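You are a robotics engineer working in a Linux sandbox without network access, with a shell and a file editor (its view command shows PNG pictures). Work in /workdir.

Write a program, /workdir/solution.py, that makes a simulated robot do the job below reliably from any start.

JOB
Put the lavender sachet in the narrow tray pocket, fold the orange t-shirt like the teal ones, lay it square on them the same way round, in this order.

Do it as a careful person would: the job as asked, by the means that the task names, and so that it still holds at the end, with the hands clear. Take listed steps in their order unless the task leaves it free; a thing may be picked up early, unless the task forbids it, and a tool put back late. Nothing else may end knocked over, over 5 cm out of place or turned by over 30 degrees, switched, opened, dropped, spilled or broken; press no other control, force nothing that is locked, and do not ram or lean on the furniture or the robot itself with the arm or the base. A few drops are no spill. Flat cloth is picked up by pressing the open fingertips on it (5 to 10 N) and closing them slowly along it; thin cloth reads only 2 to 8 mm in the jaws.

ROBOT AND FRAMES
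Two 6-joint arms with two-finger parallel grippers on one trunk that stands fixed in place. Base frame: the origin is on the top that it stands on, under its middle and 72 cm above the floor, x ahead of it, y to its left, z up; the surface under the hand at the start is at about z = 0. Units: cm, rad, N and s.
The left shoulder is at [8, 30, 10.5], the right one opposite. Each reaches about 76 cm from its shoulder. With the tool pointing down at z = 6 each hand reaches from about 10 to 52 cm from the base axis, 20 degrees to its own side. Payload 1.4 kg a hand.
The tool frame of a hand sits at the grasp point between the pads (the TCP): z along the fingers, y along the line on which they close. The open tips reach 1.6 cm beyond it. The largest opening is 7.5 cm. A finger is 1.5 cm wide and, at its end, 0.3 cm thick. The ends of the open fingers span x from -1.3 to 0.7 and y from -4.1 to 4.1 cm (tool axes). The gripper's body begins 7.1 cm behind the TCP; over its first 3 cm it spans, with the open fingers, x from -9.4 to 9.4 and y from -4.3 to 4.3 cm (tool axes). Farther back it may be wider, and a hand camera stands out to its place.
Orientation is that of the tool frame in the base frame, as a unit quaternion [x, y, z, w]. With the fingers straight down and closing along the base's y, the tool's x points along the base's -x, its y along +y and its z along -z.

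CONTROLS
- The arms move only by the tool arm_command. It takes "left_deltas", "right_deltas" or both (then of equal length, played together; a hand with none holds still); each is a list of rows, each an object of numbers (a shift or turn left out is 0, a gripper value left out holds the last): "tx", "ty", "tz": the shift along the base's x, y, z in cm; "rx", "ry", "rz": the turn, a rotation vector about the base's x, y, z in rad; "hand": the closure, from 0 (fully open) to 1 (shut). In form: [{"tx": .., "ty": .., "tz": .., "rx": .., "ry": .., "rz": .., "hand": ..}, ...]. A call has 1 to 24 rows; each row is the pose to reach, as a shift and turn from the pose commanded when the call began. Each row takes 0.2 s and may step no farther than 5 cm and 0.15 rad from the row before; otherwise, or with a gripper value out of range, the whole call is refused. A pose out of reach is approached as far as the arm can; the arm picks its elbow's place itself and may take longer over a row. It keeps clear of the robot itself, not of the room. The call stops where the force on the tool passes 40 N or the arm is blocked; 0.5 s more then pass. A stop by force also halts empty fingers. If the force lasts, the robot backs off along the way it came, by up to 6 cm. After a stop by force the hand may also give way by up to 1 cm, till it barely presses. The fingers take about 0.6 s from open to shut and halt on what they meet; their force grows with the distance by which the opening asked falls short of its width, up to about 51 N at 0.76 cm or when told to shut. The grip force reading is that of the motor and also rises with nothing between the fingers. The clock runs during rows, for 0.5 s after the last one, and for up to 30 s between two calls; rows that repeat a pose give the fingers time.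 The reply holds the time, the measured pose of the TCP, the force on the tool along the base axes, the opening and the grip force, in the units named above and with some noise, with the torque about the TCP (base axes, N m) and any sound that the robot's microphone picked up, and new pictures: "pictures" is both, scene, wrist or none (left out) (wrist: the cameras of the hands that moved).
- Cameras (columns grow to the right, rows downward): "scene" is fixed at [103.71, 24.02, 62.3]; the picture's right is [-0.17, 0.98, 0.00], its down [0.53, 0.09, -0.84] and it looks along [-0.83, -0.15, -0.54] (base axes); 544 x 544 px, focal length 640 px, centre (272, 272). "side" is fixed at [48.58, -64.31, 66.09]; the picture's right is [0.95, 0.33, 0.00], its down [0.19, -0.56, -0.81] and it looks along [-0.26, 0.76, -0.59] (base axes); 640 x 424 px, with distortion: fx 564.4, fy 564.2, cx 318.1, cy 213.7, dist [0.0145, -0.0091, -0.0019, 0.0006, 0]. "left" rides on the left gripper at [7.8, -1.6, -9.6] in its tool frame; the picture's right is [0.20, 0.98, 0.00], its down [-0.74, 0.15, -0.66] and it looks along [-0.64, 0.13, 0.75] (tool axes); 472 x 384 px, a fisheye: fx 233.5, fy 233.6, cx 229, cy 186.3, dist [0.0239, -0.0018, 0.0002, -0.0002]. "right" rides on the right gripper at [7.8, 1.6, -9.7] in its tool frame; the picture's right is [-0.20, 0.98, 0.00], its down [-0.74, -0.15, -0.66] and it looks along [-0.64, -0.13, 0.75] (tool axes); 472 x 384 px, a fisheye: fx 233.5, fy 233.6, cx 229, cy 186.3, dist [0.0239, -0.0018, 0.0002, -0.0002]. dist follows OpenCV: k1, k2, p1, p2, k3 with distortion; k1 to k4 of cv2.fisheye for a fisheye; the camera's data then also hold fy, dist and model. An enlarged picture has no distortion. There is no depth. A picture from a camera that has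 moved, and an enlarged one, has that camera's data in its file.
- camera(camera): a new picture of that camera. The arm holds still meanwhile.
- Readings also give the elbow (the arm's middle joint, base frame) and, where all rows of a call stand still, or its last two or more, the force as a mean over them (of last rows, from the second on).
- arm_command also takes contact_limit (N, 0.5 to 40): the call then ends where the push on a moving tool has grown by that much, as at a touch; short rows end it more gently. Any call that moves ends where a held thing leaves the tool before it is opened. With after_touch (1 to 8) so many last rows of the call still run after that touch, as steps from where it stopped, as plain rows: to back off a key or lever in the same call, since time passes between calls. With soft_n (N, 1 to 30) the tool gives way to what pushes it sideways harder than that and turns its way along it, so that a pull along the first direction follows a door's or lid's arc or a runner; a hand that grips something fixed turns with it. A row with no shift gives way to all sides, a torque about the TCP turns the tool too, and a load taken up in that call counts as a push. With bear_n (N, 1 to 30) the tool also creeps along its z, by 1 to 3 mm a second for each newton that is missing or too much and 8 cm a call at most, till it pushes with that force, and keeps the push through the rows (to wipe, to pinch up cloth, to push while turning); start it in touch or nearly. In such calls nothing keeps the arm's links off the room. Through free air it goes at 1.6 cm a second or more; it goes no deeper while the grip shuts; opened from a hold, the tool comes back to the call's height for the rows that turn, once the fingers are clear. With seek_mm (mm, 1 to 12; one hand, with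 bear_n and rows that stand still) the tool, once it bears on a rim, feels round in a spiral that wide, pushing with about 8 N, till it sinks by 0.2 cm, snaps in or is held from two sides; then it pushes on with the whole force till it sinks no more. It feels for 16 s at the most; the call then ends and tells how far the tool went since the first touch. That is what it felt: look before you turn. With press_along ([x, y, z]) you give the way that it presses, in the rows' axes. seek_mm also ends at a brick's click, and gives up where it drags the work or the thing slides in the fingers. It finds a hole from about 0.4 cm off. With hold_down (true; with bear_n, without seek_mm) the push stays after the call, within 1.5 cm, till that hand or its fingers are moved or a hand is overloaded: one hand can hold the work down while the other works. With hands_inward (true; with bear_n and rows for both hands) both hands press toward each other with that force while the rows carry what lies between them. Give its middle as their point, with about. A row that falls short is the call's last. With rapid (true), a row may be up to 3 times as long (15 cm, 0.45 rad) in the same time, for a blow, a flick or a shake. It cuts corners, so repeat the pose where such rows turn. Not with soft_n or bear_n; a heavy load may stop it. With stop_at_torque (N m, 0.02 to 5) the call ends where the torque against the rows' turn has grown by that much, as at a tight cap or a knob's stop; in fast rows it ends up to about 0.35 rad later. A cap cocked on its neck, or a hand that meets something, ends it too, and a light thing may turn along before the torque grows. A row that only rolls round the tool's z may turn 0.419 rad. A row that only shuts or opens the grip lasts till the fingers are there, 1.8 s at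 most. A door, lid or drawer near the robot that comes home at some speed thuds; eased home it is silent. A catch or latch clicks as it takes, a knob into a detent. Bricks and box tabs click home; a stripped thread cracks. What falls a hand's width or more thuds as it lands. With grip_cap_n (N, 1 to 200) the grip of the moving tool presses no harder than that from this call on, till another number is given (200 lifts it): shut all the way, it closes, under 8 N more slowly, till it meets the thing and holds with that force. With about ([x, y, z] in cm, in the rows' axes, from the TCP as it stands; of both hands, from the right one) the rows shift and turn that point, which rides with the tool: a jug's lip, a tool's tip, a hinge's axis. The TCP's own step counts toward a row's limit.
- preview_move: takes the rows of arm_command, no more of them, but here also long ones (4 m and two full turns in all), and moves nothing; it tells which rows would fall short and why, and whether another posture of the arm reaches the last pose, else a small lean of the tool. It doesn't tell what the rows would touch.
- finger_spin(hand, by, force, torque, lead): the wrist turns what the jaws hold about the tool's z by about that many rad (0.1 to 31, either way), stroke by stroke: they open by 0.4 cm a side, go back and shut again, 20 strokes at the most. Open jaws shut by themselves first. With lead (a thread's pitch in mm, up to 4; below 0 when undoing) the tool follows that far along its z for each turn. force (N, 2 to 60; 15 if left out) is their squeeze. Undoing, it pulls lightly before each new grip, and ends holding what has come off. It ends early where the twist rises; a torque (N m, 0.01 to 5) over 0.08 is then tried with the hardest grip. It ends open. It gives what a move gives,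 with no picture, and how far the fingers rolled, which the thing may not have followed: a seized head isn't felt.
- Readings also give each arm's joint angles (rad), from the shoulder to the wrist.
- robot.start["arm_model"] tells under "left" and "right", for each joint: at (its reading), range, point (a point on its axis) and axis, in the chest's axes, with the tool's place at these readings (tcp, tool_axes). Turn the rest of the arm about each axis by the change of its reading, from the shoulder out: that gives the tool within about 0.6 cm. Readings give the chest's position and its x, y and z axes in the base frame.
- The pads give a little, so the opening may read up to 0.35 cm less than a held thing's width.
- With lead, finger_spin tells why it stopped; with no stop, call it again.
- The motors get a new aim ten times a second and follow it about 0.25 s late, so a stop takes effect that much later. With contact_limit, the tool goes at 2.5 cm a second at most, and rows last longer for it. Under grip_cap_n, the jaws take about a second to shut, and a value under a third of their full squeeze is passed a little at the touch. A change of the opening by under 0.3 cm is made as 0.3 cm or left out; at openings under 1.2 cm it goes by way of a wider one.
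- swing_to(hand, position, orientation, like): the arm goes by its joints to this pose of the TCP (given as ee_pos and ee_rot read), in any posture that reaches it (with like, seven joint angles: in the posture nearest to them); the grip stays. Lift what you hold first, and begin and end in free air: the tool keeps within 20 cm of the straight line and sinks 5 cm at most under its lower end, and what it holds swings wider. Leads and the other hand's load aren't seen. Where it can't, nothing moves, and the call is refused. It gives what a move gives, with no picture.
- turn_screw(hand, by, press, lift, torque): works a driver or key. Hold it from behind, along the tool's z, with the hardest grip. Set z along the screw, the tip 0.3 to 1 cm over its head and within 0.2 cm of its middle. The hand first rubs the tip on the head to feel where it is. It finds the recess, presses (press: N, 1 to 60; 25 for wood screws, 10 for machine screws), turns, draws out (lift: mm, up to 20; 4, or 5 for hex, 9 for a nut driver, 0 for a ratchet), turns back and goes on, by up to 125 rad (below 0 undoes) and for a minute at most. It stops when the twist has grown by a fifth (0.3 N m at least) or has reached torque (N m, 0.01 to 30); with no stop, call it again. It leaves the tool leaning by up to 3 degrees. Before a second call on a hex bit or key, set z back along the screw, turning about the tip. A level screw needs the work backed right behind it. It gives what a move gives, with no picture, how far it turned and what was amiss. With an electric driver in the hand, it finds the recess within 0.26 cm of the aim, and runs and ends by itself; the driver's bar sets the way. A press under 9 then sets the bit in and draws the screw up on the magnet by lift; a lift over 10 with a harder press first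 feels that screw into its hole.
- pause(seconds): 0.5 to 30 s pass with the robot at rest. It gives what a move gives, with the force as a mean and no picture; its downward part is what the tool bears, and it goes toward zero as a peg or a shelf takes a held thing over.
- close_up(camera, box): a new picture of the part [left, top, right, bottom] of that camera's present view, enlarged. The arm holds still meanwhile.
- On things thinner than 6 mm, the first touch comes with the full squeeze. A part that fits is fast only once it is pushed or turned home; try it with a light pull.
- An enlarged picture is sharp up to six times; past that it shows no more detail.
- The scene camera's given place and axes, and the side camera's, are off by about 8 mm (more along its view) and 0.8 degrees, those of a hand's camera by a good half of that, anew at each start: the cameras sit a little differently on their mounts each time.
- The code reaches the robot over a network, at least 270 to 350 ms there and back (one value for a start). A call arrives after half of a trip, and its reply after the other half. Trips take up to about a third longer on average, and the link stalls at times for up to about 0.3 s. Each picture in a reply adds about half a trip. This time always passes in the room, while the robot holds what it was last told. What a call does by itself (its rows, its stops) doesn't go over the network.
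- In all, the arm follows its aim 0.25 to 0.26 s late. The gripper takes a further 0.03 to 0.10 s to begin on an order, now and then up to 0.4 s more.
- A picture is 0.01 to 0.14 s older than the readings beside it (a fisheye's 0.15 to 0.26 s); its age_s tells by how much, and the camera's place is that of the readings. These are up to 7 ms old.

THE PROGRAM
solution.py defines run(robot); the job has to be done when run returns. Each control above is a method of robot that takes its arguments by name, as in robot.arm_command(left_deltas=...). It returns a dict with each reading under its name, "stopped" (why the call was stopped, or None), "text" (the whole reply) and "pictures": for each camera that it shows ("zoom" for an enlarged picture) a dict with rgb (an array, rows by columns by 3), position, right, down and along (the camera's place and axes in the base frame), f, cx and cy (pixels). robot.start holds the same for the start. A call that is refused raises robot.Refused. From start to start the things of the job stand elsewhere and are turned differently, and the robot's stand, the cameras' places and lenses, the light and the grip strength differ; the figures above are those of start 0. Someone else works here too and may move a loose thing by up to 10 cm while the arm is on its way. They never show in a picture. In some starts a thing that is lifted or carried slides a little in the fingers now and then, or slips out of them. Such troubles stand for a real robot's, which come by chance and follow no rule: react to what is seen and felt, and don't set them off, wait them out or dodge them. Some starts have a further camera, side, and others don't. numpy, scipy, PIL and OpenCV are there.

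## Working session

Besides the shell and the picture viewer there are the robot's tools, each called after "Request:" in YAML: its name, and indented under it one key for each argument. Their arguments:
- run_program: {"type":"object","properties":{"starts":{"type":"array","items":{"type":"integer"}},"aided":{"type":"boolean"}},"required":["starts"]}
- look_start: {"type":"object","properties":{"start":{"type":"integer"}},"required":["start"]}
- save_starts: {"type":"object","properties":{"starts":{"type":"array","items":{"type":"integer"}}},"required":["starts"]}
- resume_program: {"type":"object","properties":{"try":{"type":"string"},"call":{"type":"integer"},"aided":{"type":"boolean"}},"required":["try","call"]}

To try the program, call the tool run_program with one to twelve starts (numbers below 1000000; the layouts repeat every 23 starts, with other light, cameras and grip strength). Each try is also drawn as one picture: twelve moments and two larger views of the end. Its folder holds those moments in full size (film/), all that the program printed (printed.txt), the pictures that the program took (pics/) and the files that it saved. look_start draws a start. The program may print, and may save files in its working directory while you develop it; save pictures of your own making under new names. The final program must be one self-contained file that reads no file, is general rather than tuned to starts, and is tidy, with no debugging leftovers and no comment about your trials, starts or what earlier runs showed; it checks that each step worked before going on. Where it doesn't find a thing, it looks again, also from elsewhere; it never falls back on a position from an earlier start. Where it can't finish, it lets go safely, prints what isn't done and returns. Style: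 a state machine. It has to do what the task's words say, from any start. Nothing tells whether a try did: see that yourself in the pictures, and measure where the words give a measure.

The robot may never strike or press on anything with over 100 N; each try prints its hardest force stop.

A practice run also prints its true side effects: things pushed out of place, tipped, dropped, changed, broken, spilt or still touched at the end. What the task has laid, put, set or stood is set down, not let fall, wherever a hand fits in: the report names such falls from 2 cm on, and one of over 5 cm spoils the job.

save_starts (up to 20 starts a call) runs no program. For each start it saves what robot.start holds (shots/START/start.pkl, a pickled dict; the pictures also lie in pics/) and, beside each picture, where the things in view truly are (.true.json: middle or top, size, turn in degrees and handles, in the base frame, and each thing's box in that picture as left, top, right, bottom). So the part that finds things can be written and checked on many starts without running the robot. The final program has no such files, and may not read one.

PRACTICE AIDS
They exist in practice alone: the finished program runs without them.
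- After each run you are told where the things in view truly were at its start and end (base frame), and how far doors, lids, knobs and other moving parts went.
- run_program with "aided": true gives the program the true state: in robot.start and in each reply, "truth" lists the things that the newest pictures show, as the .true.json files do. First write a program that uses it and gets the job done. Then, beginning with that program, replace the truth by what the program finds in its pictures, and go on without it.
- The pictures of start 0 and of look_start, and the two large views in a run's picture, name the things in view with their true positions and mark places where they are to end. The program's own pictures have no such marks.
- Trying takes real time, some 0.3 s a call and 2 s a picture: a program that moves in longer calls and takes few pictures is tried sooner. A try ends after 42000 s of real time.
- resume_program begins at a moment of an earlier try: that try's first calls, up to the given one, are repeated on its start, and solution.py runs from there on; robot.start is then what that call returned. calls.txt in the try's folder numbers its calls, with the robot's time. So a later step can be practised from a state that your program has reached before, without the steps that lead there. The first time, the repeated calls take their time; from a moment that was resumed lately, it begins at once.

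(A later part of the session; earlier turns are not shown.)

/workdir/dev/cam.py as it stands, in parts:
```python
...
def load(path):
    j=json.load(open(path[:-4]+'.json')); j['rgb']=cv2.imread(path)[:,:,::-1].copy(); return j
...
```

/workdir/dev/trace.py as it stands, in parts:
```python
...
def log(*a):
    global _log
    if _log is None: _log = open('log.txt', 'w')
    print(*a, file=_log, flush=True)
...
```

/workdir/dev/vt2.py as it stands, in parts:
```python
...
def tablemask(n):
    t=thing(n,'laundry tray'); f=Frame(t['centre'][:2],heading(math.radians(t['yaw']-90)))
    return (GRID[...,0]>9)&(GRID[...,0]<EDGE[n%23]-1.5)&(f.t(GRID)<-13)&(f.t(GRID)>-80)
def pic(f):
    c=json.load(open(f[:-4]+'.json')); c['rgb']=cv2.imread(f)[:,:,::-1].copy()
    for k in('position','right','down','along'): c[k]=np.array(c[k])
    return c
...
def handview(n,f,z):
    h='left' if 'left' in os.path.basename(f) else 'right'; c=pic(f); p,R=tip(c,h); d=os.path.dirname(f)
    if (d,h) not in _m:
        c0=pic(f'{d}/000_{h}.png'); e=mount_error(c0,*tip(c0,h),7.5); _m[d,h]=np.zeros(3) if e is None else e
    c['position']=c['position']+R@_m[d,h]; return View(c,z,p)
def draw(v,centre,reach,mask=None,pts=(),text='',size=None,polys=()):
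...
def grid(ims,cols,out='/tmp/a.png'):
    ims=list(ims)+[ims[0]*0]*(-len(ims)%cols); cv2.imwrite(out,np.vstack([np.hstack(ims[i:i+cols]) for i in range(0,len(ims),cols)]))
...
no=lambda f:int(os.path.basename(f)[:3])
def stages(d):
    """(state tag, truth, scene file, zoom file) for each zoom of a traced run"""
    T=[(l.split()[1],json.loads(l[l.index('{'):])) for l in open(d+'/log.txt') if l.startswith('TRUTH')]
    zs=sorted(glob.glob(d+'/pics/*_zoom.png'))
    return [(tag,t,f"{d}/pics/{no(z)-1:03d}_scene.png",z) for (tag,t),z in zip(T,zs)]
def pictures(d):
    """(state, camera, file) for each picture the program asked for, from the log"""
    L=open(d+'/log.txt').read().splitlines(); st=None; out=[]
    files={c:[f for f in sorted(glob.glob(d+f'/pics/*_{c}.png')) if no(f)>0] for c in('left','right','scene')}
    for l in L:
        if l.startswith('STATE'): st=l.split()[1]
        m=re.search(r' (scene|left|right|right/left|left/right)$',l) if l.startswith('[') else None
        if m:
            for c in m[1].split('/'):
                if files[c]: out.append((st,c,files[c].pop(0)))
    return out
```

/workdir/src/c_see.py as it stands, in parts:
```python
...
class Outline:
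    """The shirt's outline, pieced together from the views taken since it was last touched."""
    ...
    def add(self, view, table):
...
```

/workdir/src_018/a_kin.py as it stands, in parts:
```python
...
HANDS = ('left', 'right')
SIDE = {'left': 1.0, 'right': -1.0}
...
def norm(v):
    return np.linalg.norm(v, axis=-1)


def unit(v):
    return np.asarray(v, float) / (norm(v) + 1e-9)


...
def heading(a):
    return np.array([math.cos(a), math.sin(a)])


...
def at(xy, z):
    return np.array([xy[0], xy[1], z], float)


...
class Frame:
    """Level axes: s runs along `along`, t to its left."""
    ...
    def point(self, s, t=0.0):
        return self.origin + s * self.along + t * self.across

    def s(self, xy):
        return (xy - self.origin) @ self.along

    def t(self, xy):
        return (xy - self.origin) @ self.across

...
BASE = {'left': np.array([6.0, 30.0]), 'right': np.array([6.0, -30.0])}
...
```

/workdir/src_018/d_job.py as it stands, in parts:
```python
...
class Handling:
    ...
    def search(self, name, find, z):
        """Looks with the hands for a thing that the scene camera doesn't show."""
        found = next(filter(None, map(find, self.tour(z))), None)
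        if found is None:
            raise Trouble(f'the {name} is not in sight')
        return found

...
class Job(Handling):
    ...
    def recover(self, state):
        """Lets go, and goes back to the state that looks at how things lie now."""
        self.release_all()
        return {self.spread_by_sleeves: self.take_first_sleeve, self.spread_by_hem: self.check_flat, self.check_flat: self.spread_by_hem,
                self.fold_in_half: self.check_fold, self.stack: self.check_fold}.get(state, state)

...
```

View /tmp/b.png

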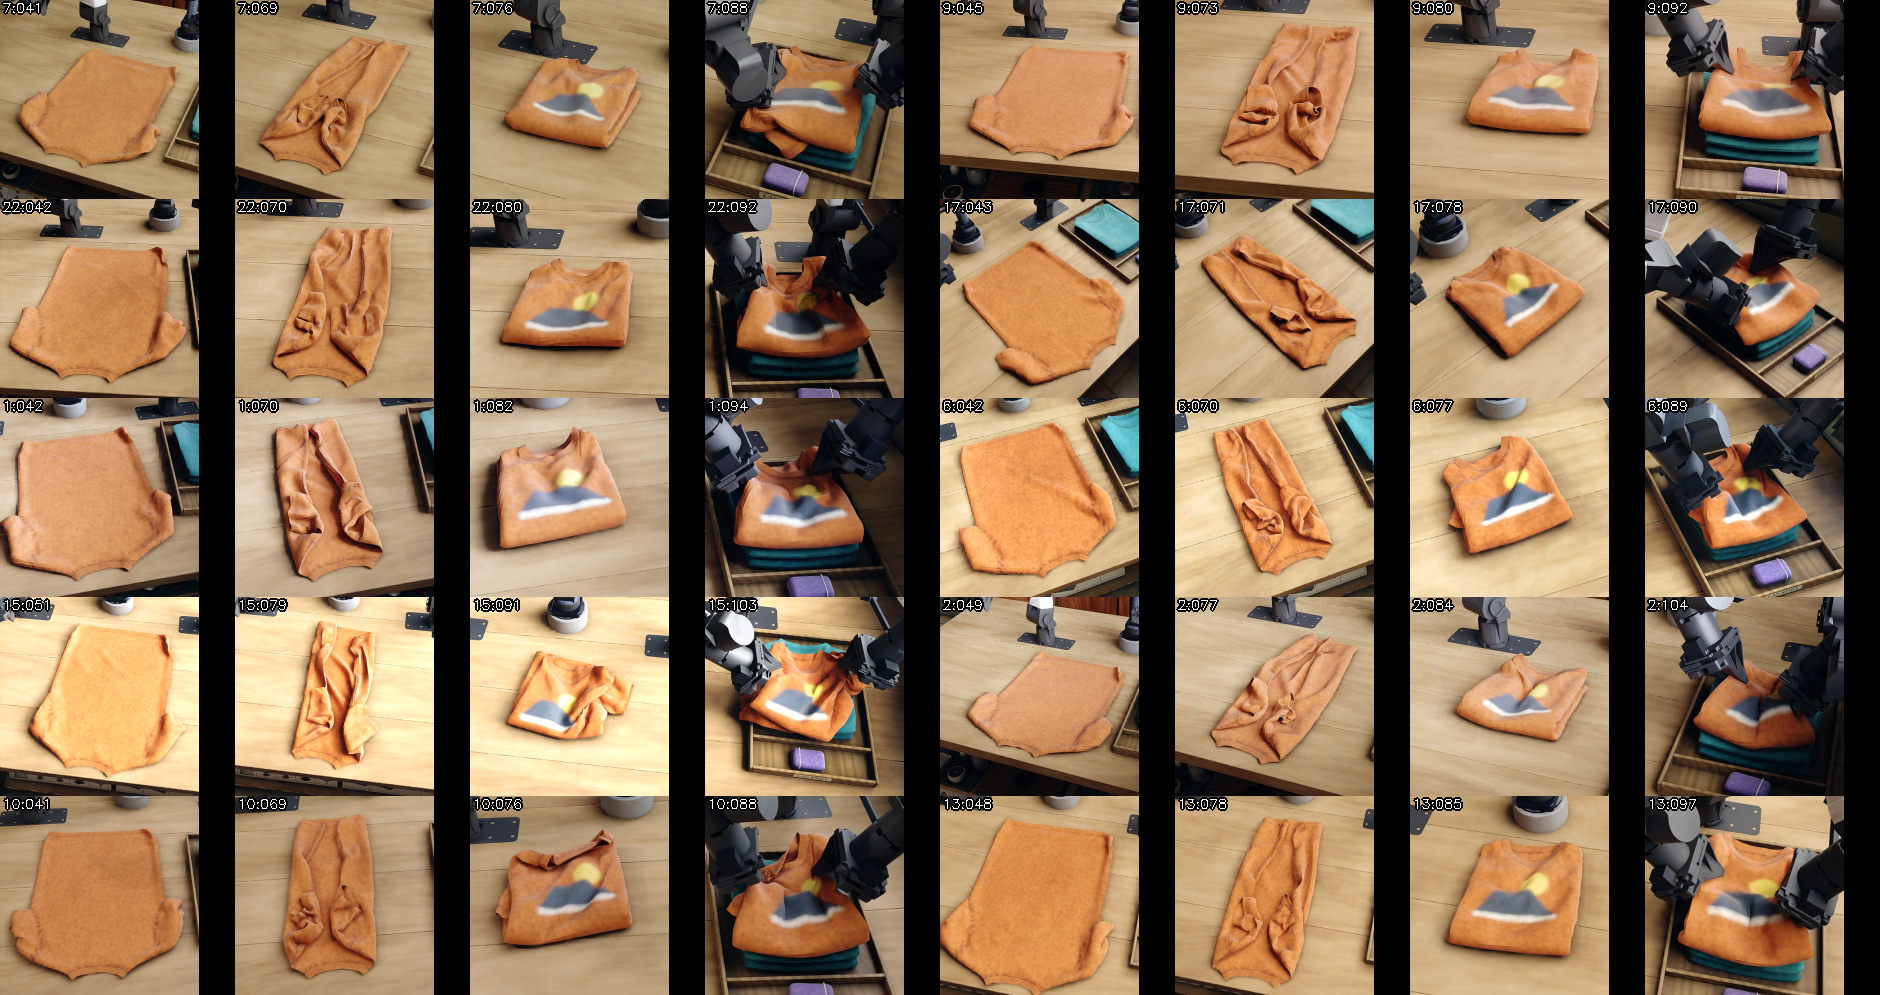

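View /tmp/a.png

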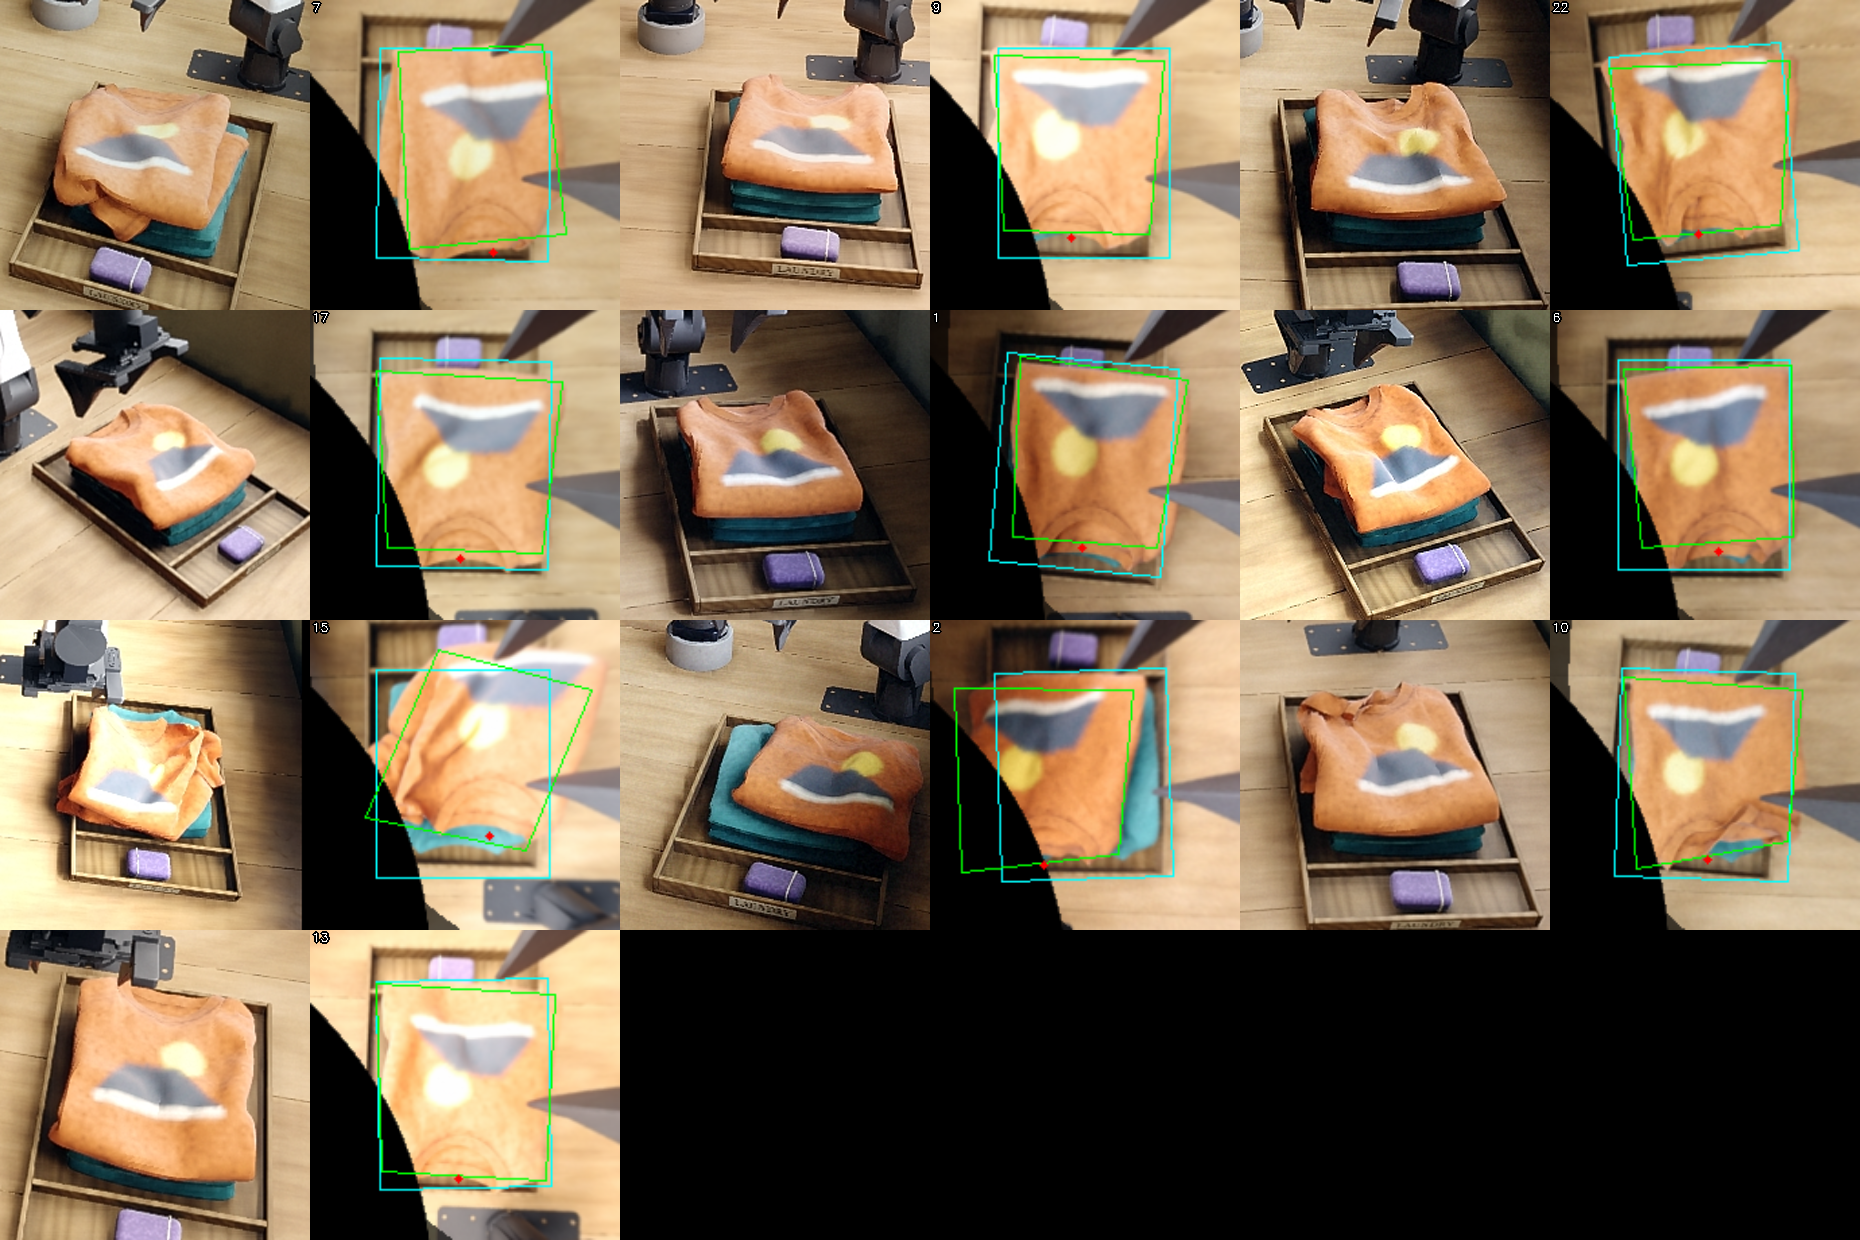

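```bash
cd /workdir && cat /tmp/g.py; for n in 10 7 2 13; do echo == $n; sed -n '/STATE fold_in_half/,/STATE stack/p' runs/018_start$n/log.txt | grep -v TRUTH | cut -c1-175; done
```

```text
exec(open('/workdir/dev/vt2.py').read())
run=sys.argv[1]; ims=[]; R=lambda v:np.round(np.array(v,float),1).tolist()
for n in map(int,sys.argv[2:]):
    d=f'runs/{run}_start{n}'; L=open(d+'/log.txt').read().splitlines()
    i=[k for k,l in enumerate(L) if l.startswith('STATE fold_in_half')][0]; fr=eval(L[i].split('frame')[1]); S=Frame(fr[:2],heading(math.radians(fr[2])))
    a=[x for x in stages(d) if x[0]=='fold_sides'][-1]; k=no(a[3])
    c=np.array(eval([l for l in L[i:] if 'collar [' in l][0].split('collar')[1])).mean(0); neck=S.point(*c); out=[]
    for h in HANDS:
        f=[f for f in sorted(glob.glob(d+f'/pics/*_{h}.png')) if no(f)>k][0]
        v=handview(n,f,0.4); o=SIDE[h]*S.across; inw=unit(-S.along-.42*o); g=neck-2.4*S.along+7.4*o
        O=Outline(); O.add(v,tablemask(n)); p=O.corner(unit(S.along+1.2*o),g,4.2)
        pts=[(g,(255,255,255)),(a[1]['neck'],(0,0,255))]
        if p is not None: pts+=[(p,(0,255,0)),(p+3.8*inw,(0,0,0)),(p-1.0*inw,(0,0,0))]; out.append(R([S.s(p)-S.s(g),SIDE[h]*(S.t(p)-S.t(g)),S.s(p)-S.s(np.array(a[1]['neck'][:2]))]))
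        else: out.append(None)
        ims.append(draw(v,S.point(38),12,O.cloth,pts,f'{n}{h[0]}',230))
    print(n,out)
grid(ims,8)
== 10
STATE fold_in_half frame [14.6, -9.5, -0.5]
  HEM [0.2, -0.9]
  collar [[43.6, 5.9], [43.5, -4.4]]
[171.3 real 10] n13 gap5.0 l cmd[54.7, -2.3, 4.8] at[54.6, -2.4, 5.3] Fz-1.8 w4.82 r cmd[55.1, -16.2, 4.8] at[55.2, -16.5, 5.4] Fz1.8 w4.82 right/left
  GRIP left [56.6, -2.1] moved [0.7, -0.4] corner2 scene_err [12.0, 4.1] wrist_err [12.7, 3.7] yaw -65 z [0.23, -0.51, -0.83]
  GRIP right [55.8, -16.2] moved [-0.6, 0.5] corner3 scene_err [10.7, -0.8] wrist_err [10.1, -0.3] yaw 69 z [0.17, 0.45, -0.88]
[180.9 real 288] n13 gap4.1 l cmd[55.3, -2.7, -0.9] at[55.9, -3.6, 0.9] Fz2.9 w0.3 r cmd[54.5, -15.7, -0.9] at[54.8, -15.6, 1.0] Fz5.9 w0.3 
[185.6 real 152] n18 gap4.0 l cmd[15.9, -3.9, 3.0] at[16.1, -4.5, 3.8] Fz1.4 w0.3 r cmd[17.5, -16.8, 3.0] at[17.7, -16.5, 3.3] Fz3.0 w0.3 
[187.9 real 72] n7 gap4.1 l cmd[12.8, -4.0, 10.0] at[12.8, -3.8, 9.4] Fz-3.0 w2.81 r cmd[14.4, -16.9, 10.0] at[14.3, -17.2, 9.6] Fz-3.2 w2.81 
STATE check_fold frame [14.8, -10.5, 1.7]
[192.1 real 43] n16 gap6.7 l cmd[26.0, 17.1, 19.0] at[25.9, 17.2, 18.9] Fz-4.0 w2.81 r cmd[26.0, -34.9, 19.0] at[26.1, -34.7, 18.8] Fz-4.0 w2.81 scene
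  extents [-3.8, 19.5, -11.0, 9.2]
STATE stack frame [14.8, -10.5, 6.9]
== 7
STATE fold_in_half frame [14.7, -13.6, -0.5]
  HEM [-0.1, 0.1]
  collar [[43.1, 5.9], [43.2, -4.5]]
[185.3 real 11] n13 gap6.2 l cmd[54.5, -6.4, 4.8] at[54.5, -6.7, 5.8] Fz2.0 w4.84 r cmd[54.6, -20.3, 4.8] at[54.9, -20.6, 5.2] Fz1.2 w4.84 right/left
  GRIP left [55.5, -5.7] moved [-0.3, 0.1] corner2 scene_err [13.5, 6.1] wrist_err [13.2, 6.2] yaw -67 z [0.25, -0.59, -0.76]
  GRIP right [55.6, -23.2] moved [-0.3, -2.4] corner3 scene_err [12.0, -2.4] wrist_err [11.7, -4.8] yaw 68 z [0.18, 0.44, -0.88]
[195.3 real 266] n13 gap7.4 l cmd[54.2, -6.2, -0.9] at[54.6, -7.1, 0.5] Fz2.6 w0.23 r cmd[54.3, -22.6, -0.9] at[54.4, -22.1, 1.2] Fz5.8 w0.3 
[199.8 real 137] n18 gap3.5 l cmd[16.5, -6.5, 3.0] at[16.8, -6.9, 3.9] Fz3.2 w0.23 r cmd[16.5, -22.9, 3.0] at[16.6, -22.3, 3.1] Fz1.5 w0.3 
[202.3 real 74] n8 gap3.6 l cmd[13.4, -6.5, 10.0] at[13.5, -6.3, 9.4] Fz-4.0 w2.77 r cmd[16.1, -20.3, 10.0] at[16.1, -20.6, 9.6] Fz-2.1 w2.78 
STATE check_fold frame [14.6, -13.6, 0.3]
[205.6 real 78] n12 gap6.4 l cmd[26.0, 13.1, 19.0] at[25.8, 13.1, 18.8] Fz-4.6 w2.77 r cmd[26.0, -38.9, 19.0] at[25.7, -38.9, 18.9] Fz-3.0 w2.78 scene
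  extents [-4.7, 19.0, -12.9, 8.5]
STATE stack frame [14.6, -13.6, -0.5]
== 2
STATE fold_in_half frame [15.0, -14.4, 0.7]
  HEM [0.1, -0.6]
  collar [[44.5, 3.4], [43.0, -6.6]]
[191.8 real 11] n13 gap7.3 l cmd[55.5, -8.5, 4.8] at[55.2, -8.6, 5.5] Fz1.2 w4.89 r cmd[55.4, -22.4, 4.8] at[55.4, -22.6, 5.2] Fz-2.6 w4.63 right/left
  GRIP left [59.1, -9.2] moved [2.2, -1.3] corner2 scene_err [10.0, 1.8] wrist_err [12.3, 0.5] yaw -68 z [0.27, -0.66, -0.7]
  GRIP right [54.9, -22.2] moved [-1.7, 0.7] corner3 scene_err [10.9, -2.7] wrist_err [9.1, -2.0] yaw 67 z [0.19, 0.44, -0.88]
[195.8 real 78] n13 gap4.5 l cmd[57.8, -9.8, -0.9] at[58.2, -10.5, 1.6] Fz2.2 w0.18 r cmd[53.6, -21.6, -0.9] at[54.1, -21.5, 0.2] Fz1.4 w0.26 
[201.0 real 152] n20 gap3.5 l cmd[15.1, -9.3, 3.0] at[15.2, -9.5, 3.9] Fz3.0 w0.18 r cmd[18.9, -21.2, 3.0] at[19.0, -21.4, 3.1] Fz1.8 w0.26 
[203.3 real 65] n7 gap3.5 l cmd[11.9, -9.3, 10.0] at[12.2, -9.2, 9.4] Fz-2.6 w2.76 r cmd[16.4, -20.6, 10.0] at[16.4, -20.4, 9.8] Fz-3.1 w2.76 
STATE check_fold frame [15.1, -15.0, -0.6]
[207.3 real 27] n15 gap5.2 l cmd[26.0, 12.5, 19.0] at[26.0, 12.4, 19.0] Fz-0.9 w2.76 r cmd[26.0, -39.5, 19.0] at[25.8, -39.2, 18.7] Fz-4.2 w2.76 scene
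  extents [-2.4, 22.4, -11.3, 10.3]
STATE stack frame [15.1, -15.0, -2.7]
== 13
STATE fold_in_half frame [11.5, 2.4, 2.4]
  HEM [0.3, -0.2]
  collar [[43.0, 5.6], [43.0, -4.8]]
[210.1 real 11] n12 gap3.8 l cmd[50.8, 11.5, 4.8] at[51.1, 11.8, 5.6] Fz1.8 w4.9 r cmd[51.6, -2.4, 4.8] at[51.8, -2.7, 5.6] Fz2.8 w4.8 right/left
  GRIP left [52.2, 12.3] moved [0.2, 0.2] corner2 scene_err [12.5, 3.7] wrist_err [12.7, 3.9] yaw -64 z [0.21, -0.43, -0.88]
  GRIP right [53.0, -3.8] moved [0.1, -0.9] corner3 scene_err [11.7, -2.6] wrist_err [11.8, -3.6] yaw 71 z [0.16, 0.45, -0.88]
[215.5 real 127] n13 gap4.4 l cmd[50.9, 11.7, -0.9] at[51.5, 11.2, 0.4] Fz2.7 w0.31 r cmd[51.7, -3.4, -0.9] at[52.1, -2.6, 0.9] Fz2.4 w0.28 
[220.2 real 142] n18 gap3.5 l cmd[13.2, 9.5, 3.0] at[13.3, 9.1, 3.6] Fz2.8 w0.31 r cmd[14.2, -5.5, 3.0] at[14.3, -5.0, 3.6] Fz3.0 w0.28 
[222.5 real 69] n7 gap2.9 l cmd[10.1, 9.3, 10.0] at[10.0, 9.4, 9.6] Fz-3.3 w2.82 r cmd[11.0, -5.7, 10.0] at[10.9, -5.9, 9.4] Fz-4.5 w2.85 
STATE check_fold frame [11.8, 2.2, 3.3]
[225.6 real 17] n11 gap6.0 l cmd[26.0, 29.0, 19.0] at[25.9, 29.0, 18.8] Fz-4.1 w2.82 r cmd[26.0, -23.0, 19.0] at[26.0, -22.9, 18.8] Fz-3.0 w2.85 scene
  extents [-3.0, 19.0, -9.6, 9.4]
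STATE stack frame [11.8, 2.2, 3.1]
```

```bash
cd /workdir && cat > /tmp/g2.py <<'E'
exec(open('/workdir/dev/vt2.py').read())
run=sys.argv[1]; ims=[]; R=lambda v:np.round(np.array(v,float),1).tolist()
for n in map(int,sys.argv[2:]):
    d=f'runs/{run}_start{n}'; L=open(d+'/log.txt').read().splitlines()
    i=[k for k,l in enumerate(L) if l.startswith('STATE fold_in_half')][0]; fr=eval(L[i].split('frame')[1]); S=Frame(fr[:2],heading(math.radians(fr[2])))
    a=[x for x in stages(d) if x[0]=='fold_sides'][-1]; k=no(a[3]); neck=np.array(a[1]['neck'][:2])
    G={l.split()[1]:np.array(eval(re.search(r'\[.*?\]',l)[0])) for l in [l for l in L[i:] if 'GRIP' in l][:2]}
    print(n,{h:R([S.s(G[h])-S.s(neck),S.t(G[h])-S.t(neck)]) for h in G},'neck',R([S.s(neck),S.t(neck)]))
    for h in HANDS:
        f=[p[2] for p in pictures(d) if p[0]=='fold_in_half' and p[1]==h]
        f=[f for f in sorted(glob.glob(d+f'/pics/*_{h}.png')) if no(f)>k]; f=f[1] if (h=='right' and n in(2,15) and len(f)>2 and no(f[0])<no(f[1])-1 and False) else f[0]
        v=handview(n,f,0.4); O=Outline(); O.add(v,tablemask(n)); p=G[h]; inw=unit(-S.along-.42*SIDE[h]*S.across)
        ims.append(draw(v,S.point(38),11,O.cloth,[(neck,(0,0,255)),(p,(0,255,0)),(p+3.8*inw,(0,0,0)),(p-1.0*inw,(0,0,0))],f'{n}{h[0]}',230))
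grid(ims,6)
E
python /tmp/g2.py 018 7 9 22 17 1 6 2 10 13
```

```text
7 {'left': [-0.5, 8.2], 'right': [-0.2, -9.3]} neck [41.2, 0.1]
9 {'left': [0.2, 7.6], 'right': [-0.3, -7.7]} neck [40.9, -0.4]
22 {'left': [0.8, 6.0], 'right': [-0.9, -8.3]} neck [40.8, 0.4]
17 {'left': [-1.1, 8.4], 'right': [0.0, -8.2]} neck [41.6, 0.2]
1 {'left': [-1.2, 7.9], 'right': [-0.2, -6.4]} neck [41.5, -0.0]
6 {'left': [-0.9, 8.2], 'right': [-1.0, -7.6]} neck [41.8, -0.5]
2 {'left': [2.4, 5.3], 'right': [-2.0, -7.7]} neck [41.8, -0.6]
10 {'left': [0.0, 6.7], 'right': [-0.6, -7.4]} neck [41.9, 1.1]
13 {'left': [-0.7, 7.8], 'right': [-0.5, -8.3]} neck [41.8, 0.4]
```

View /tmp/a.png

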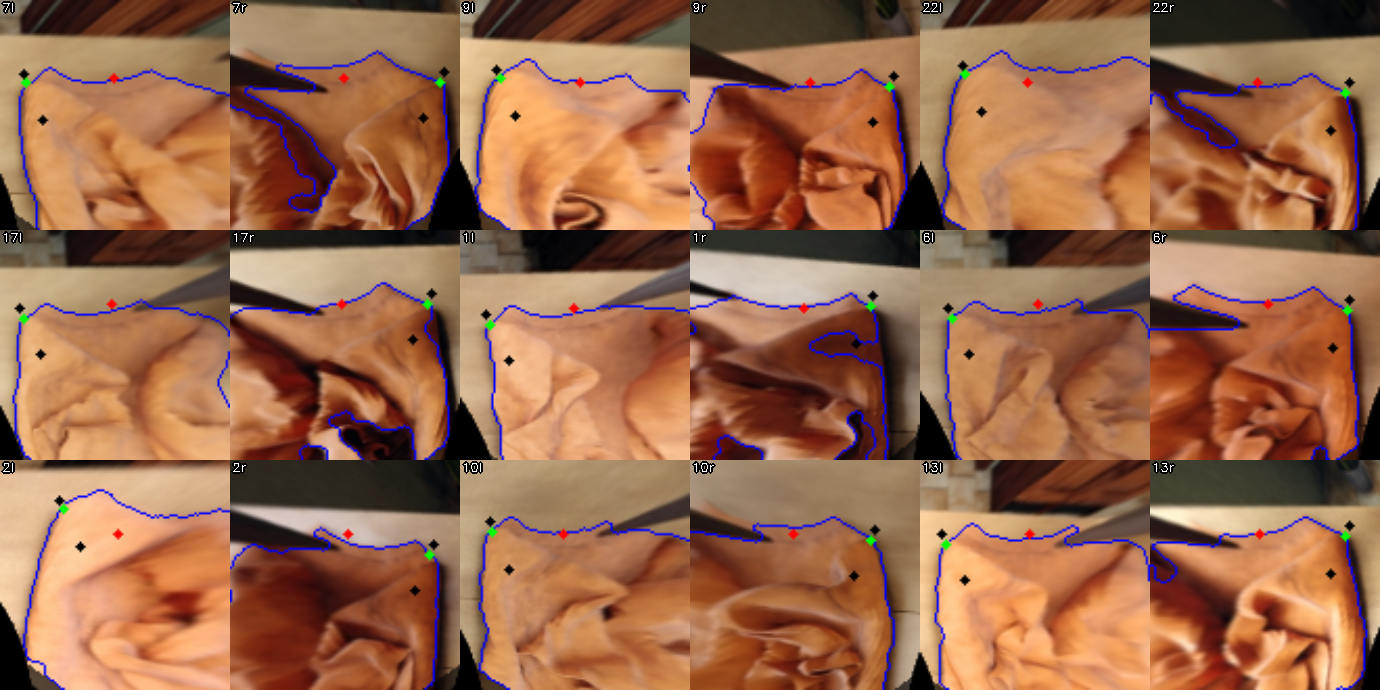

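```bash
cd /workdir && cat > /tmp/h.py <<'E'
exec(open('/workdir/dev/vt2.py').read())
rows=[]
for d in sorted(glob.glob('runs/01[6-8]_start*')):
    if not os.path.exists(d+'/log.txt'): continue
    n=int(d.split('start')[1]); L=open(d+'/log.txt').read().splitlines()
    files={c:[f for f in sorted(glob.glob(d+f'/pics/*_{c}.png')) if no(f)>0] for c in('left','right','scene')}; last={}; st=None; seen=set(); tr=None
    for i,l in enumerate(L):
        if l.startswith('STATE'): st=l.split()[1]
        if l.startswith('TRUTH'): tr=json.loads(l[l.index('{'):])
        m=re.search(r' (scene|left|right|right/left|left/right)$',l) if l.startswith('[') else None
        if m:
            for c in m[1].split('/'):
                if files[c]: last[c]=files[c].pop(0)
        if 'GRIP' in l and st in('take_first_sleeve','spread_by_sleeves','spread_by_hem','fold_in_half'):
            h=l.split()[1]
            if (st,h) in seen: continue
            seen.add((st,h)); g=np.array(eval(re.search(r'\[.*?\]',l)[0])); mv=np.array(eval(re.search(r'moved (\[.*?\])',l)[1]))
            if norm(mv)==0: continue
            if st=='fold_in_half':
                if d[5:8]!='018': continue
                e=g-np.array(tr['neck'][:2])
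            else: e=np.array(eval(re.search(r'wrist_err (\[.*?\])',l)[1]))
            nx=[x for x in L[i:] if x.startswith('[')][0]; m=re.search(h[0]+r' cmd(\[.*?\]) at(\[.*?\]) Fz(\S+) w(\S+)',nx)
            if not m or eval(m[1])[2]>0: continue
            c=pic(last[h]); u=g-c['position'][:2]; k=norm(u)/c['position'][2]; zt=eval(m[2])[2]
            rows.append((st,h,d[5:],e,unit(u),k,zt,norm(g-BASE[h]),float(m[4])))
pickle.dump(rows,open('/tmp/h.pkl','wb'))
for key in sorted({r[:2] for r in rows}):
    R=[r for r in rows if r[:2]==key]; e=np.array([r[3] for r in R]); X=np.array([r[4]*r[5] for r in R]); zt=np.array([r[6] for r in R]); k=np.array([r[5] for r in R])
    out=[]
    for z0,g in ((0,0),(0.7,1),(0.5,1),(0.3,1),(0.0,1)):
        r=e-g*X*(zt-z0)[:,None]; out.append(np.sqrt(np.mean(np.minimum(norm(r-np.median(r,0)),3.5)**2)).round(2))
    print(key,len(R),'k',np.percentile(k,[10,50,90]).round(2),'zt',np.percentile(zt,[10,50,90]).round(2),'rms',out,'med',np.median(e,0))
E
python /tmp/h.py
```

```text
('fold_in_half', 'left') 9 k [1.03 1.36 1.85] zt [0.26 0.5  1.36] rms [np.float64(1.6), np.float64(0.87), np.float64(0.81), np.float64(0.76), np.float64(0.7)] med [-0.4  7.8]
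('fold_in_half', 'right') 9 k [1.03 1.08 1.17] zt [0.44 1.   1.04] rms [np.float64(0.98), np.float64(0.94), np.float64(0.92), np.float64(0.9), np.float64(0.87)] med [-0.4 -7.7]
('spread_by_hem', 'left') 34 k [0.46 0.5  0.57] zt [0.1 0.2 0.4] rms [np.float64(0.93), np.float64(0.95), np.float64(0.95), np.float64(0.95), np.float64(0.96)] med [0.2  0.05]
('spread_by_hem', 'right') 33 k [0.48 0.53 0.56] zt [0.1 0.3 0.4] rms [np.float64(0.63), np.float64(0.65), np.float64(0.65), np.float64(0.66), np.float64(0.66)] med [ 0.2 -0.2]
('spread_by_sleeves', 'right') 33 k [0.53 0.56 0.65] zt [0.  0.3 0.5] rms [np.float64(0.86), np.float64(0.82), np.float64(0.82), np.float64(0.81), np.float64(0.81)] med [ 0.4 -0.3]
('take_first_sleeve', 'left') 33 k [0.36 0.47 1.77] zt [0.02 0.5  1.56] rms [np.float64(1.51), np.float64(1.1), np.float64(1.05), np.float64(1.0), np.float64(0.94)] med [-0.6  1.5]
```

```bash
cd /workdir && cat > /tmp/h2.py <<'E'
import pickle,numpy as np
R=pickle.load(open('/tmp/h.pkl','rb'))
for h in ('left','right'):
    for lo in range(10,70,5):
        z=[r[6] for r in R if r[1]==h and lo<=r[7]<lo+5]
        if z: print(h,lo,len(z),np.mean(z).round(2),np.std(z).round(2),sorted(z)[::max(1,len(z)//10)])
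for r in R:
    if r[7]>50: print(r[2],r[0][:9],r[1],round(r[7]),round(r[5],2),r[6],r[3].round(1))
E
python /tmp/h2.py
```

```text
left 25 12 0.18 0.07 [0.1, 0.1, 0.1, 0.1, 0.1, 0.2, 0.2, 0.2, 0.2, 0.2, 0.3, 0.3]
left 30 16 0.16 0.09 [0.0, 0.1, 0.1, 0.1, 0.1, 0.1, 0.1, 0.1, 0.1, 0.2, 0.2, 0.2, 0.2, 0.2, 0.3, 0.4]
left 35 20 0.22 0.24 [-0.3, -0.2, 0.1, 0.1, 0.2, 0.3, 0.4, 0.4, 0.4, 0.5]
left 40 4 0.38 0.11 [0.2, 0.4, 0.4, 0.5]
left 45 11 0.77 0.32 [0.4, 0.5, 0.5, 0.5, 0.5, 0.7, 0.8, 1.0, 1.1, 1.1, 1.4]
left 50 4 0.55 0.5 [0.1, 0.3, 0.4, 1.4]
left 55 5 1.48 0.29 [0.9, 1.6, 1.6, 1.6, 1.7]
left 60 3 0.87 0.33 [0.5, 0.8, 1.3]
left 65 1 1.6 0.0 [1.6]
right 15 6 0.07 0.05 [-0.0, 0.0, 0.1, 0.1, 0.1, 0.1]
right 20 27 0.21 0.15 [-0.1, 0.0, 0.1, 0.1, 0.1, 0.1, 0.2, 0.3, 0.3, 0.3, 0.3, 0.3, 0.4, 0.5]
right 25 12 0.25 0.13 [0.0, 0.0, 0.2, 0.2, 0.3, 0.3, 0.3, 0.3, 0.3, 0.3, 0.4, 0.4]
right 30 12 0.36 0.16 [0.1, 0.2, 0.2, 0.2, 0.3, 0.4, 0.4, 0.4, 0.4, 0.5, 0.6, 0.6]
right 35 9 0.42 0.09 [0.3, 0.3, 0.3, 0.4, 0.5, 0.5, 0.5, 0.5, 0.5]
right 45 1 0.2 0.0 [0.2]
right 50 6 0.87 0.24 [0.5, 0.6, 0.9, 1.0, 1.0, 1.2]
right 55 2 1.0 0.0 [1.0, 1.0]
016_start22 take_firs left 58 1.93 1.6 [-1.3 -1.2]
017_start21 take_firs left 50 1.44 1.4 [-2.2 -0.1]
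017_start22 take_firs left 58 1.85 1.6 [-1.3 -1.4]
018_start1 fold_in_h left 52 1.04 0.3 [-1.6  7.8]
018_start1 fold_in_h right 57 1.3 1.0 [ 0.1 -6.4]
018_start10 fold_in_h left 60 1.36 0.9 [0.1 6.7]
018_start10 fold_in_h right 52 1.14 1.0 [-0.7 -7.4]
018_start13 fold_in_h right 54 1.05 0.9 [-0.2 -8.3]
018_start17 fold_in_h left 51 0.99 0.1 [-1.3  8.4]
018_start17 fold_in_h right 56 1.07 1.0 [ 0.2 -8.2]
018_start2 take_firs left 59 1.93 1.7 [-1.5 -2.7]
018_start2 fold_in_h left 66 2.11 1.6 [2.3 5.3]
018_start22 take_firs left 58 2.05 1.6 [-1.3 -1.6]
018_start22 fold_in_h left 64 1.78 1.3 [0.8 6. ]
018_start22 fold_in_h right 50 1.08 0.6 [-0.9 -8.3]
018_start6 fold_in_h left 55 1.05 0.4 [-1.3  8.1]
018_start6 fold_in_h right 53 1.08 1.0 [-0.6 -7.6]
018_start7 fold_in_h left 61 1.42 0.5 [-0.4  8.2]
018_start7 fold_in_h right 50 0.94 1.2 [-0.3 -9.3]
018_start9 fold_in_h left 64 1.77 0.8 [0.3 7.6]
018_start9 fold_in_h right 51 1.05 0.5 [-0.4 -7.7]
```

```bash
cd /workdir && cat > /tmp/h3.py <<'E'
import pickle,numpy as np
rows=pickle.load(open('/tmp/h.pkl','rb')); norm=lambda v:np.linalg.norm(v,axis=-1)
for key in sorted({r[:2] for r in rows}):
    R=[r for r in rows if r[:2]==key]; e=np.array([r[3] for r in R]); X=np.array([r[4]*r[5] for r in R]); zt=np.array([r[6] for r in R]); rr=np.array([r[7] for r in R])
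    out=[]
    for sag in (0*rr,2e-4*rr**2,3e-4*rr**2,4e-4*rr**2,5e-6*rr**3,zt,(zt+3e-4*rr**2)/2*1.2):
        r=e-X*sag[:,None]; out.append(float(np.sqrt(np.mean(np.minimum(norm(r-np.median(r,0)),3.5)**2)).round(2)))
    r=e-X*(3e-4*rr**2)[:,None]
    print(key,len(R),out,np.median(r,0).round(1))
    if key[0]=='fold_in_half': print([(q[2][9:],x.round(1).tolist()) for q,x in zip(R,r)])
E
python /tmp/h3.py
```

```text
('fold_in_half', 'left') 9 [1.6, 1.22, 1.06, 0.95, 0.99, 0.7, 0.77] [-1.3  8.5]
[('1', [-2.1, 8.5]), ('10', [-0.8, 7.8]), ('13', [-1.5, 8.4]), ('17', [-1.8, 9.0]), ('2', [0.5, 7.4]), ('22', [-0.5, 7.7]), ('6', [-1.9, 8.8]), ('7', [-1.3, 9.5]), ('9', [-1.0, 9.3])]
('fold_in_half', 'right') 9 [0.98, 0.9, 0.86, 0.83, 0.87, 0.87, 0.84] [-0.9 -8.4]
[('1', [-0.5, -7.5]), ('10', [-1.2, -8.2]), ('13', [-0.7, -9.0]), ('17', [-0.4, -9.0]), ('2', [-2.3, -8.4]), ('22', [-1.4, -9.0]), ('6', [-1.1, -8.4]), ('7', [-0.8, -9.8]), ('9', [-0.9, -8.3])]
('spread_by_hem', 'left') 34 [0.93, 0.93, 0.94, 0.94, 0.94, 0.96, 0.95] [ 0.1 -0. ]
('spread_by_hem', 'right') 33 [0.63, 0.63, 0.64, 0.64, 0.63, 0.66, 0.65] [ 0.1 -0.2]
('spread_by_sleeves', 'right') 33 [0.86, 0.84, 0.83, 0.82, 0.83, 0.81, 0.8] [ 0.5 -0.4]
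('take_first_sleeve', 'left') 33 [1.51, 1.25, 1.13, 1.03, 1.13, 0.94, 0.96] [-0.4  1.6]
```

```bash
cd /workdir && cat > /tmp/st.py <<'E'
exec(open('/workdir/dev/vt2.py').read())
run=sys.argv[1]; R=lambda v:np.round(np.array(v,float),1).tolist()
for n in map(int,sys.argv[2:]):
    d=f'runs/{run}_start{n}'; L=open(d+'/log.txt').read().splitlines()
    i=[k for k,l in enumerate(L) if l.startswith('STATE check_fold')]
    if not i: continue
    fr=eval(L[i[0]].split('frame')[1]); S=Frame(fr[:2],heading(math.radians(fr[2]))); st=stages(d)
    print('==',n)
    for tag,a in (('flat',[x for x in st if x[0]=='check_flat'][-1]),('strip',[x for x in st if x[0]=='fold_sides'][-1]),('pack',[x for x in st if x[0]=='check_fold'][0])):
        s=a[1]; q=np.array(s['corners']+s['own_corners']+[s['neck']]); c=np.c_[S.s(q[:,:2]),S.t(q[:,:2]),q[:,2]]; b=c[:4]; o=np.argsort(b[:,0]); nr,f=b[o[:2]],b[o[2:]]; nr,f=nr[np.argsort(-nr[:,1])],f[np.argsort(-f[:,1])]
        print(f' {tag:5s} near',R(nr[:,:2]),'far',R(f[:,:2]),'hemLR',R(c[[5,4],:2]),'sleeveLR',R(c[6:8,:2]),'neck',R(c[8]),'top',s['top_z'])
E
python /tmp/st.py 018 7 9 22 17 1 6 2 10 13
```

```text
== 7
 flat  near [[1.2, 14.8], [0.3, -14.0]] far [[35.8, 17.5], [35.8, -19.0]] hemLR [[1.2, 14.8], [0.3, -14.0]] sleeveLR [[31.3, 15.5], [30.4, -18.4]] neck [42.4, -1.0, 0.2] top 3.3
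 strip near [[-1.0, 6.4], [-0.3, -9.0]] far [[40.5, 7.5], [39.7, -11.4]] hemLR [[-0.2, 0.2], [2.2, -1.9]] sleeveLR [[27.7, 1.6], [29.3, -5.0]] neck [41.3, -0.5, 0.2] top 3.7
 pack  near [[-4.9, 4.1], [-2.5, -13.5]] far [[17.7, 6.8], [16.8, -12.6]] hemLR [[0.9, 0.7], [3.2, -1.6]] sleeveLR [[7.6, -0.0], [4.9, -6.3]] neck [-4.5, -3.3, 0.2] top 3.6
== 9
 flat  near [[-0.1, 15.3], [-0.3, -13.9]] far [[36.9, 16.8], [36.1, -18.0]] hemLR [[0.3, 15.3], [0.0, -13.8]] sleeveLR [[29.4, 17.3], [31.1, -15.2]] neck [41.6, 0.1, 0.2] top 3.3
 strip near [[-1.3, 8.0], [-0.8, -8.8]] far [[39.9, 8.0], [39.6, -8.2]] hemLR [[3.7, 6.5], [0.2, -3.2]] sleeveLR [[30.0, 3.6], [30.5, -5.9]] neck [40.4, -0.3, 0.2] top 4.8
 pack  near [[-2.3, 6.9], [-1.1, -8.5]] far [[18.2, 9.7], [18.2, -9.0]] hemLR [[4.0, 6.1], [0.7, -3.1]] sleeveLR [[10.2, 3.8], [8.7, -6.6]] neck [-2.1, -0.4, 0.2] top 3.7
== 22
 flat  near [[-1.5, 16.2], [-2.5, -14.2]] far [[35.2, 17.4], [33.4, -17.2]] hemLR [[-1.5, 15.8], [-2.5, -14.2]] sleeveLR [[27.4, 20.2], [29.6, -13.8]] neck [39.5, 1.9, 0.2] top 3.0
 strip near [[-2.7, 9.2], [-2.5, -7.8]] far [[38.6, 9.1], [37.4, -7.6]] hemLR [[-1.4, 2.6], [-0.9, -3.0]] sleeveLR [[24.9, 1.2], [28.8, -5.3]] neck [38.6, 1.1, 0.2] top 4.3
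 pack  near [[-0.7, 10.2], [-1.5, -7.3]] far [[18.2, 10.6], [18.2, -9.1]] hemLR [[-0.1, 3.4], [0.2, -2.0]] sleeveLR [[10.3, -0.1], [10.7, -5.1]] neck [-1.0, 1.4, 0.7] top 3.8
== 17
 flat  near [[1.2, 14.8], [0.2, -13.9]] far [[37.6, 16.9], [36.5, -18.8]] hemLR [[2.1, 14.3], [0.2, -13.7]] sleeveLR [[31.7, 14.0], [31.3, -17.4]] neck [42.4, -0.8, 0.4] top 2.6
 strip near [[0.4, 8.2], [-0.3, -8.1]] far [[41.0, 7.8], [39.7, -10.0]] hemLR [[1.9, 1.4], [1.0, -2.3]] sleeveLR [[29.5, 5.9], [30.1, -5.3]] neck [41.3, -0.2, 0.2] top 3.9
 pack  near [[-2.0, 7.2], [-2.1, -9.9]] far [[17.6, 9.6], [17.9, -10.7]] hemLR [[1.7, 1.4], [1.5, -2.1]] sleeveLR [[6.7, 5.8], [8.5, -5.0]] neck [-3.2, -0.8, 0.2] top 3.8
== 1
 flat  near [[-2.2, 15.6], [-4.2, -14.0]] far [[34.6, 16.5], [33.1, -17.4]] hemLR [[-2.2, 15.6], [-4.2, -14.0]] sleeveLR [[27.7, 13.3], [27.5, -16.0]] neck [38.8, -0.5, 0.2] top 2.8
 strip near [[-3.8, 7.7], [-4.0, -7.9]] far [[37.5, 7.7], [37.1, -8.0]] hemLR [[-1.7, 1.4], [-2.6, -1.5]] sleeveLR [[26.5, 7.4], [28.2, -6.8]] neck [37.9, -0.2, 0.2] top 5.1
 pack  near [[-0.3, 7.5], [-0.3, -9.0]] far [[18.4, 8.2], [18.5, -10.2]] hemLR [[1.3, 1.5], [1.2, -2.2]] sleeveLR [[9.7, 4.3], [15.2, -6.2]] neck [-1.6, 0.2, 0.3] top 4.2
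== 6
 flat  near [[1.0, 15.5], [-0.1, -13.7]] far [[38.9, 15.5], [35.7, -19.3]] hemLR [[1.5, 15.1], [0.3, -13.6]] sleeveLR [[31.2, 13.1], [31.5, -17.2]] neck [42.4, -0.4, 0.2] top 3.0
 strip near [[-0.6, 7.2], [-0.5, -7.7]] far [[41.8, 7.7], [40.9, -8.3]] hemLR [[1.2, 0.8], [0.6, -3.7]] sleeveLR [[30.2, 6.9], [30.9, -4.5]] neck [41.8, -0.3, 0.2] top 4.0
 pack  near [[-1.4, 7.0], [0.5, -8.6]] far [[19.2, 8.7], [19.5, -9.4]] hemLR [[2.3, 0.7], [1.9, -2.5]] sleeveLR [[9.2, 6.0], [11.6, -9.1]] neck [-0.9, -0.9, 0.2] top 4.2
== 2
 flat  near [[2.6, 17.3], [0.3, -12.7]] far [[35.7, 21.1], [36.9, -15.4]] hemLR [[2.6, 17.3], [0.3, -12.7]] sleeveLR [[31.8, 18.9], [32.3, -13.7]] neck [42.4, 2.6, 0.5] top 2.6
 strip near [[-0.2, 8.5], [-0.2, -5.7]] far [[42.3, 8.9], [40.3, -6.8]] hemLR [[4.6, 5.1], [0.6, -1.3]] sleeveLR [[31.6, 5.6], [30.8, -4.9]] neck [41.7, 0.9, 0.2] top 5.4
 pack  near [[-0.9, 9.2], [1.9, -6.5]] far [[20.4, 11.0], [19.6, -8.7]] hemLR [[5.5, 5.6], [2.2, -1.4]] sleeveLR [[9.5, 8.3], [13.4, -3.1]] neck [-0.3, -0.1, 0.5] top 4.7
== 10
 flat  near [[1.8, 14.9], [0.2, -13.9]] far [[38.6, 16.5], [36.5, -16.7]] hemLR [[2.5, 15.3], [0.1, -13.5]] sleeveLR [[31.2, 16.4], [30.5, -16.3]] neck [42.6, -0.3, 0.3] top 3.3
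 strip near [[-0.3, 8.3], [-0.1, -8.8]] far [[41.9, 7.4], [40.6, -8.1]] hemLR [[1.0, 1.6], [1.5, -2.7]] sleeveLR [[29.2, 3.8], [30.7, -6.3]] neck [41.7, 0.5, 0.2] top 4.5
 pack  near [[-1.7, 7.7], [1.0, -9.0]] far [[17.3, 9.4], [18.7, -9.7]] hemLR [[1.5, 1.4], [2.4, -3.4]] sleeveLR [[7.8, 4.5], [12.5, -9.8]] neck [3.2, 1.0, 3.5] top 5.7
== 13
 flat  near [[0.9, 14.8], [-0.3, -14.8]] far [[38.2, 15.2], [35.0, -19.3]] hemLR [[1.2, 14.4], [-0.3, -14.4]] sleeveLR [[29.5, 14.5], [29.7, -19.6]] neck [42.1, -0.7, 0.2] top 3.2
 strip near [[-1.0, 6.9], [-0.1, -8.4]] far [[40.9, 7.8], [40.6, -8.9]] hemLR [[1.3, 2.5], [1.0, -2.6]] sleeveLR [[28.0, 4.6], [29.2, -4.2]] neck [41.5, -0.1, 0.2] top 4.0
 pack  near [[-4.1, 6.7], [-2.5, -9.9]] far [[18.2, 9.3], [17.8, -10.5]] hemLR [[2.1, 1.3], [2.8, -1.8]] sleeveLR [[8.2, 4.7], [6.9, -3.5]] neck [-3.8, -1.1, 0.2] top 3.8
```

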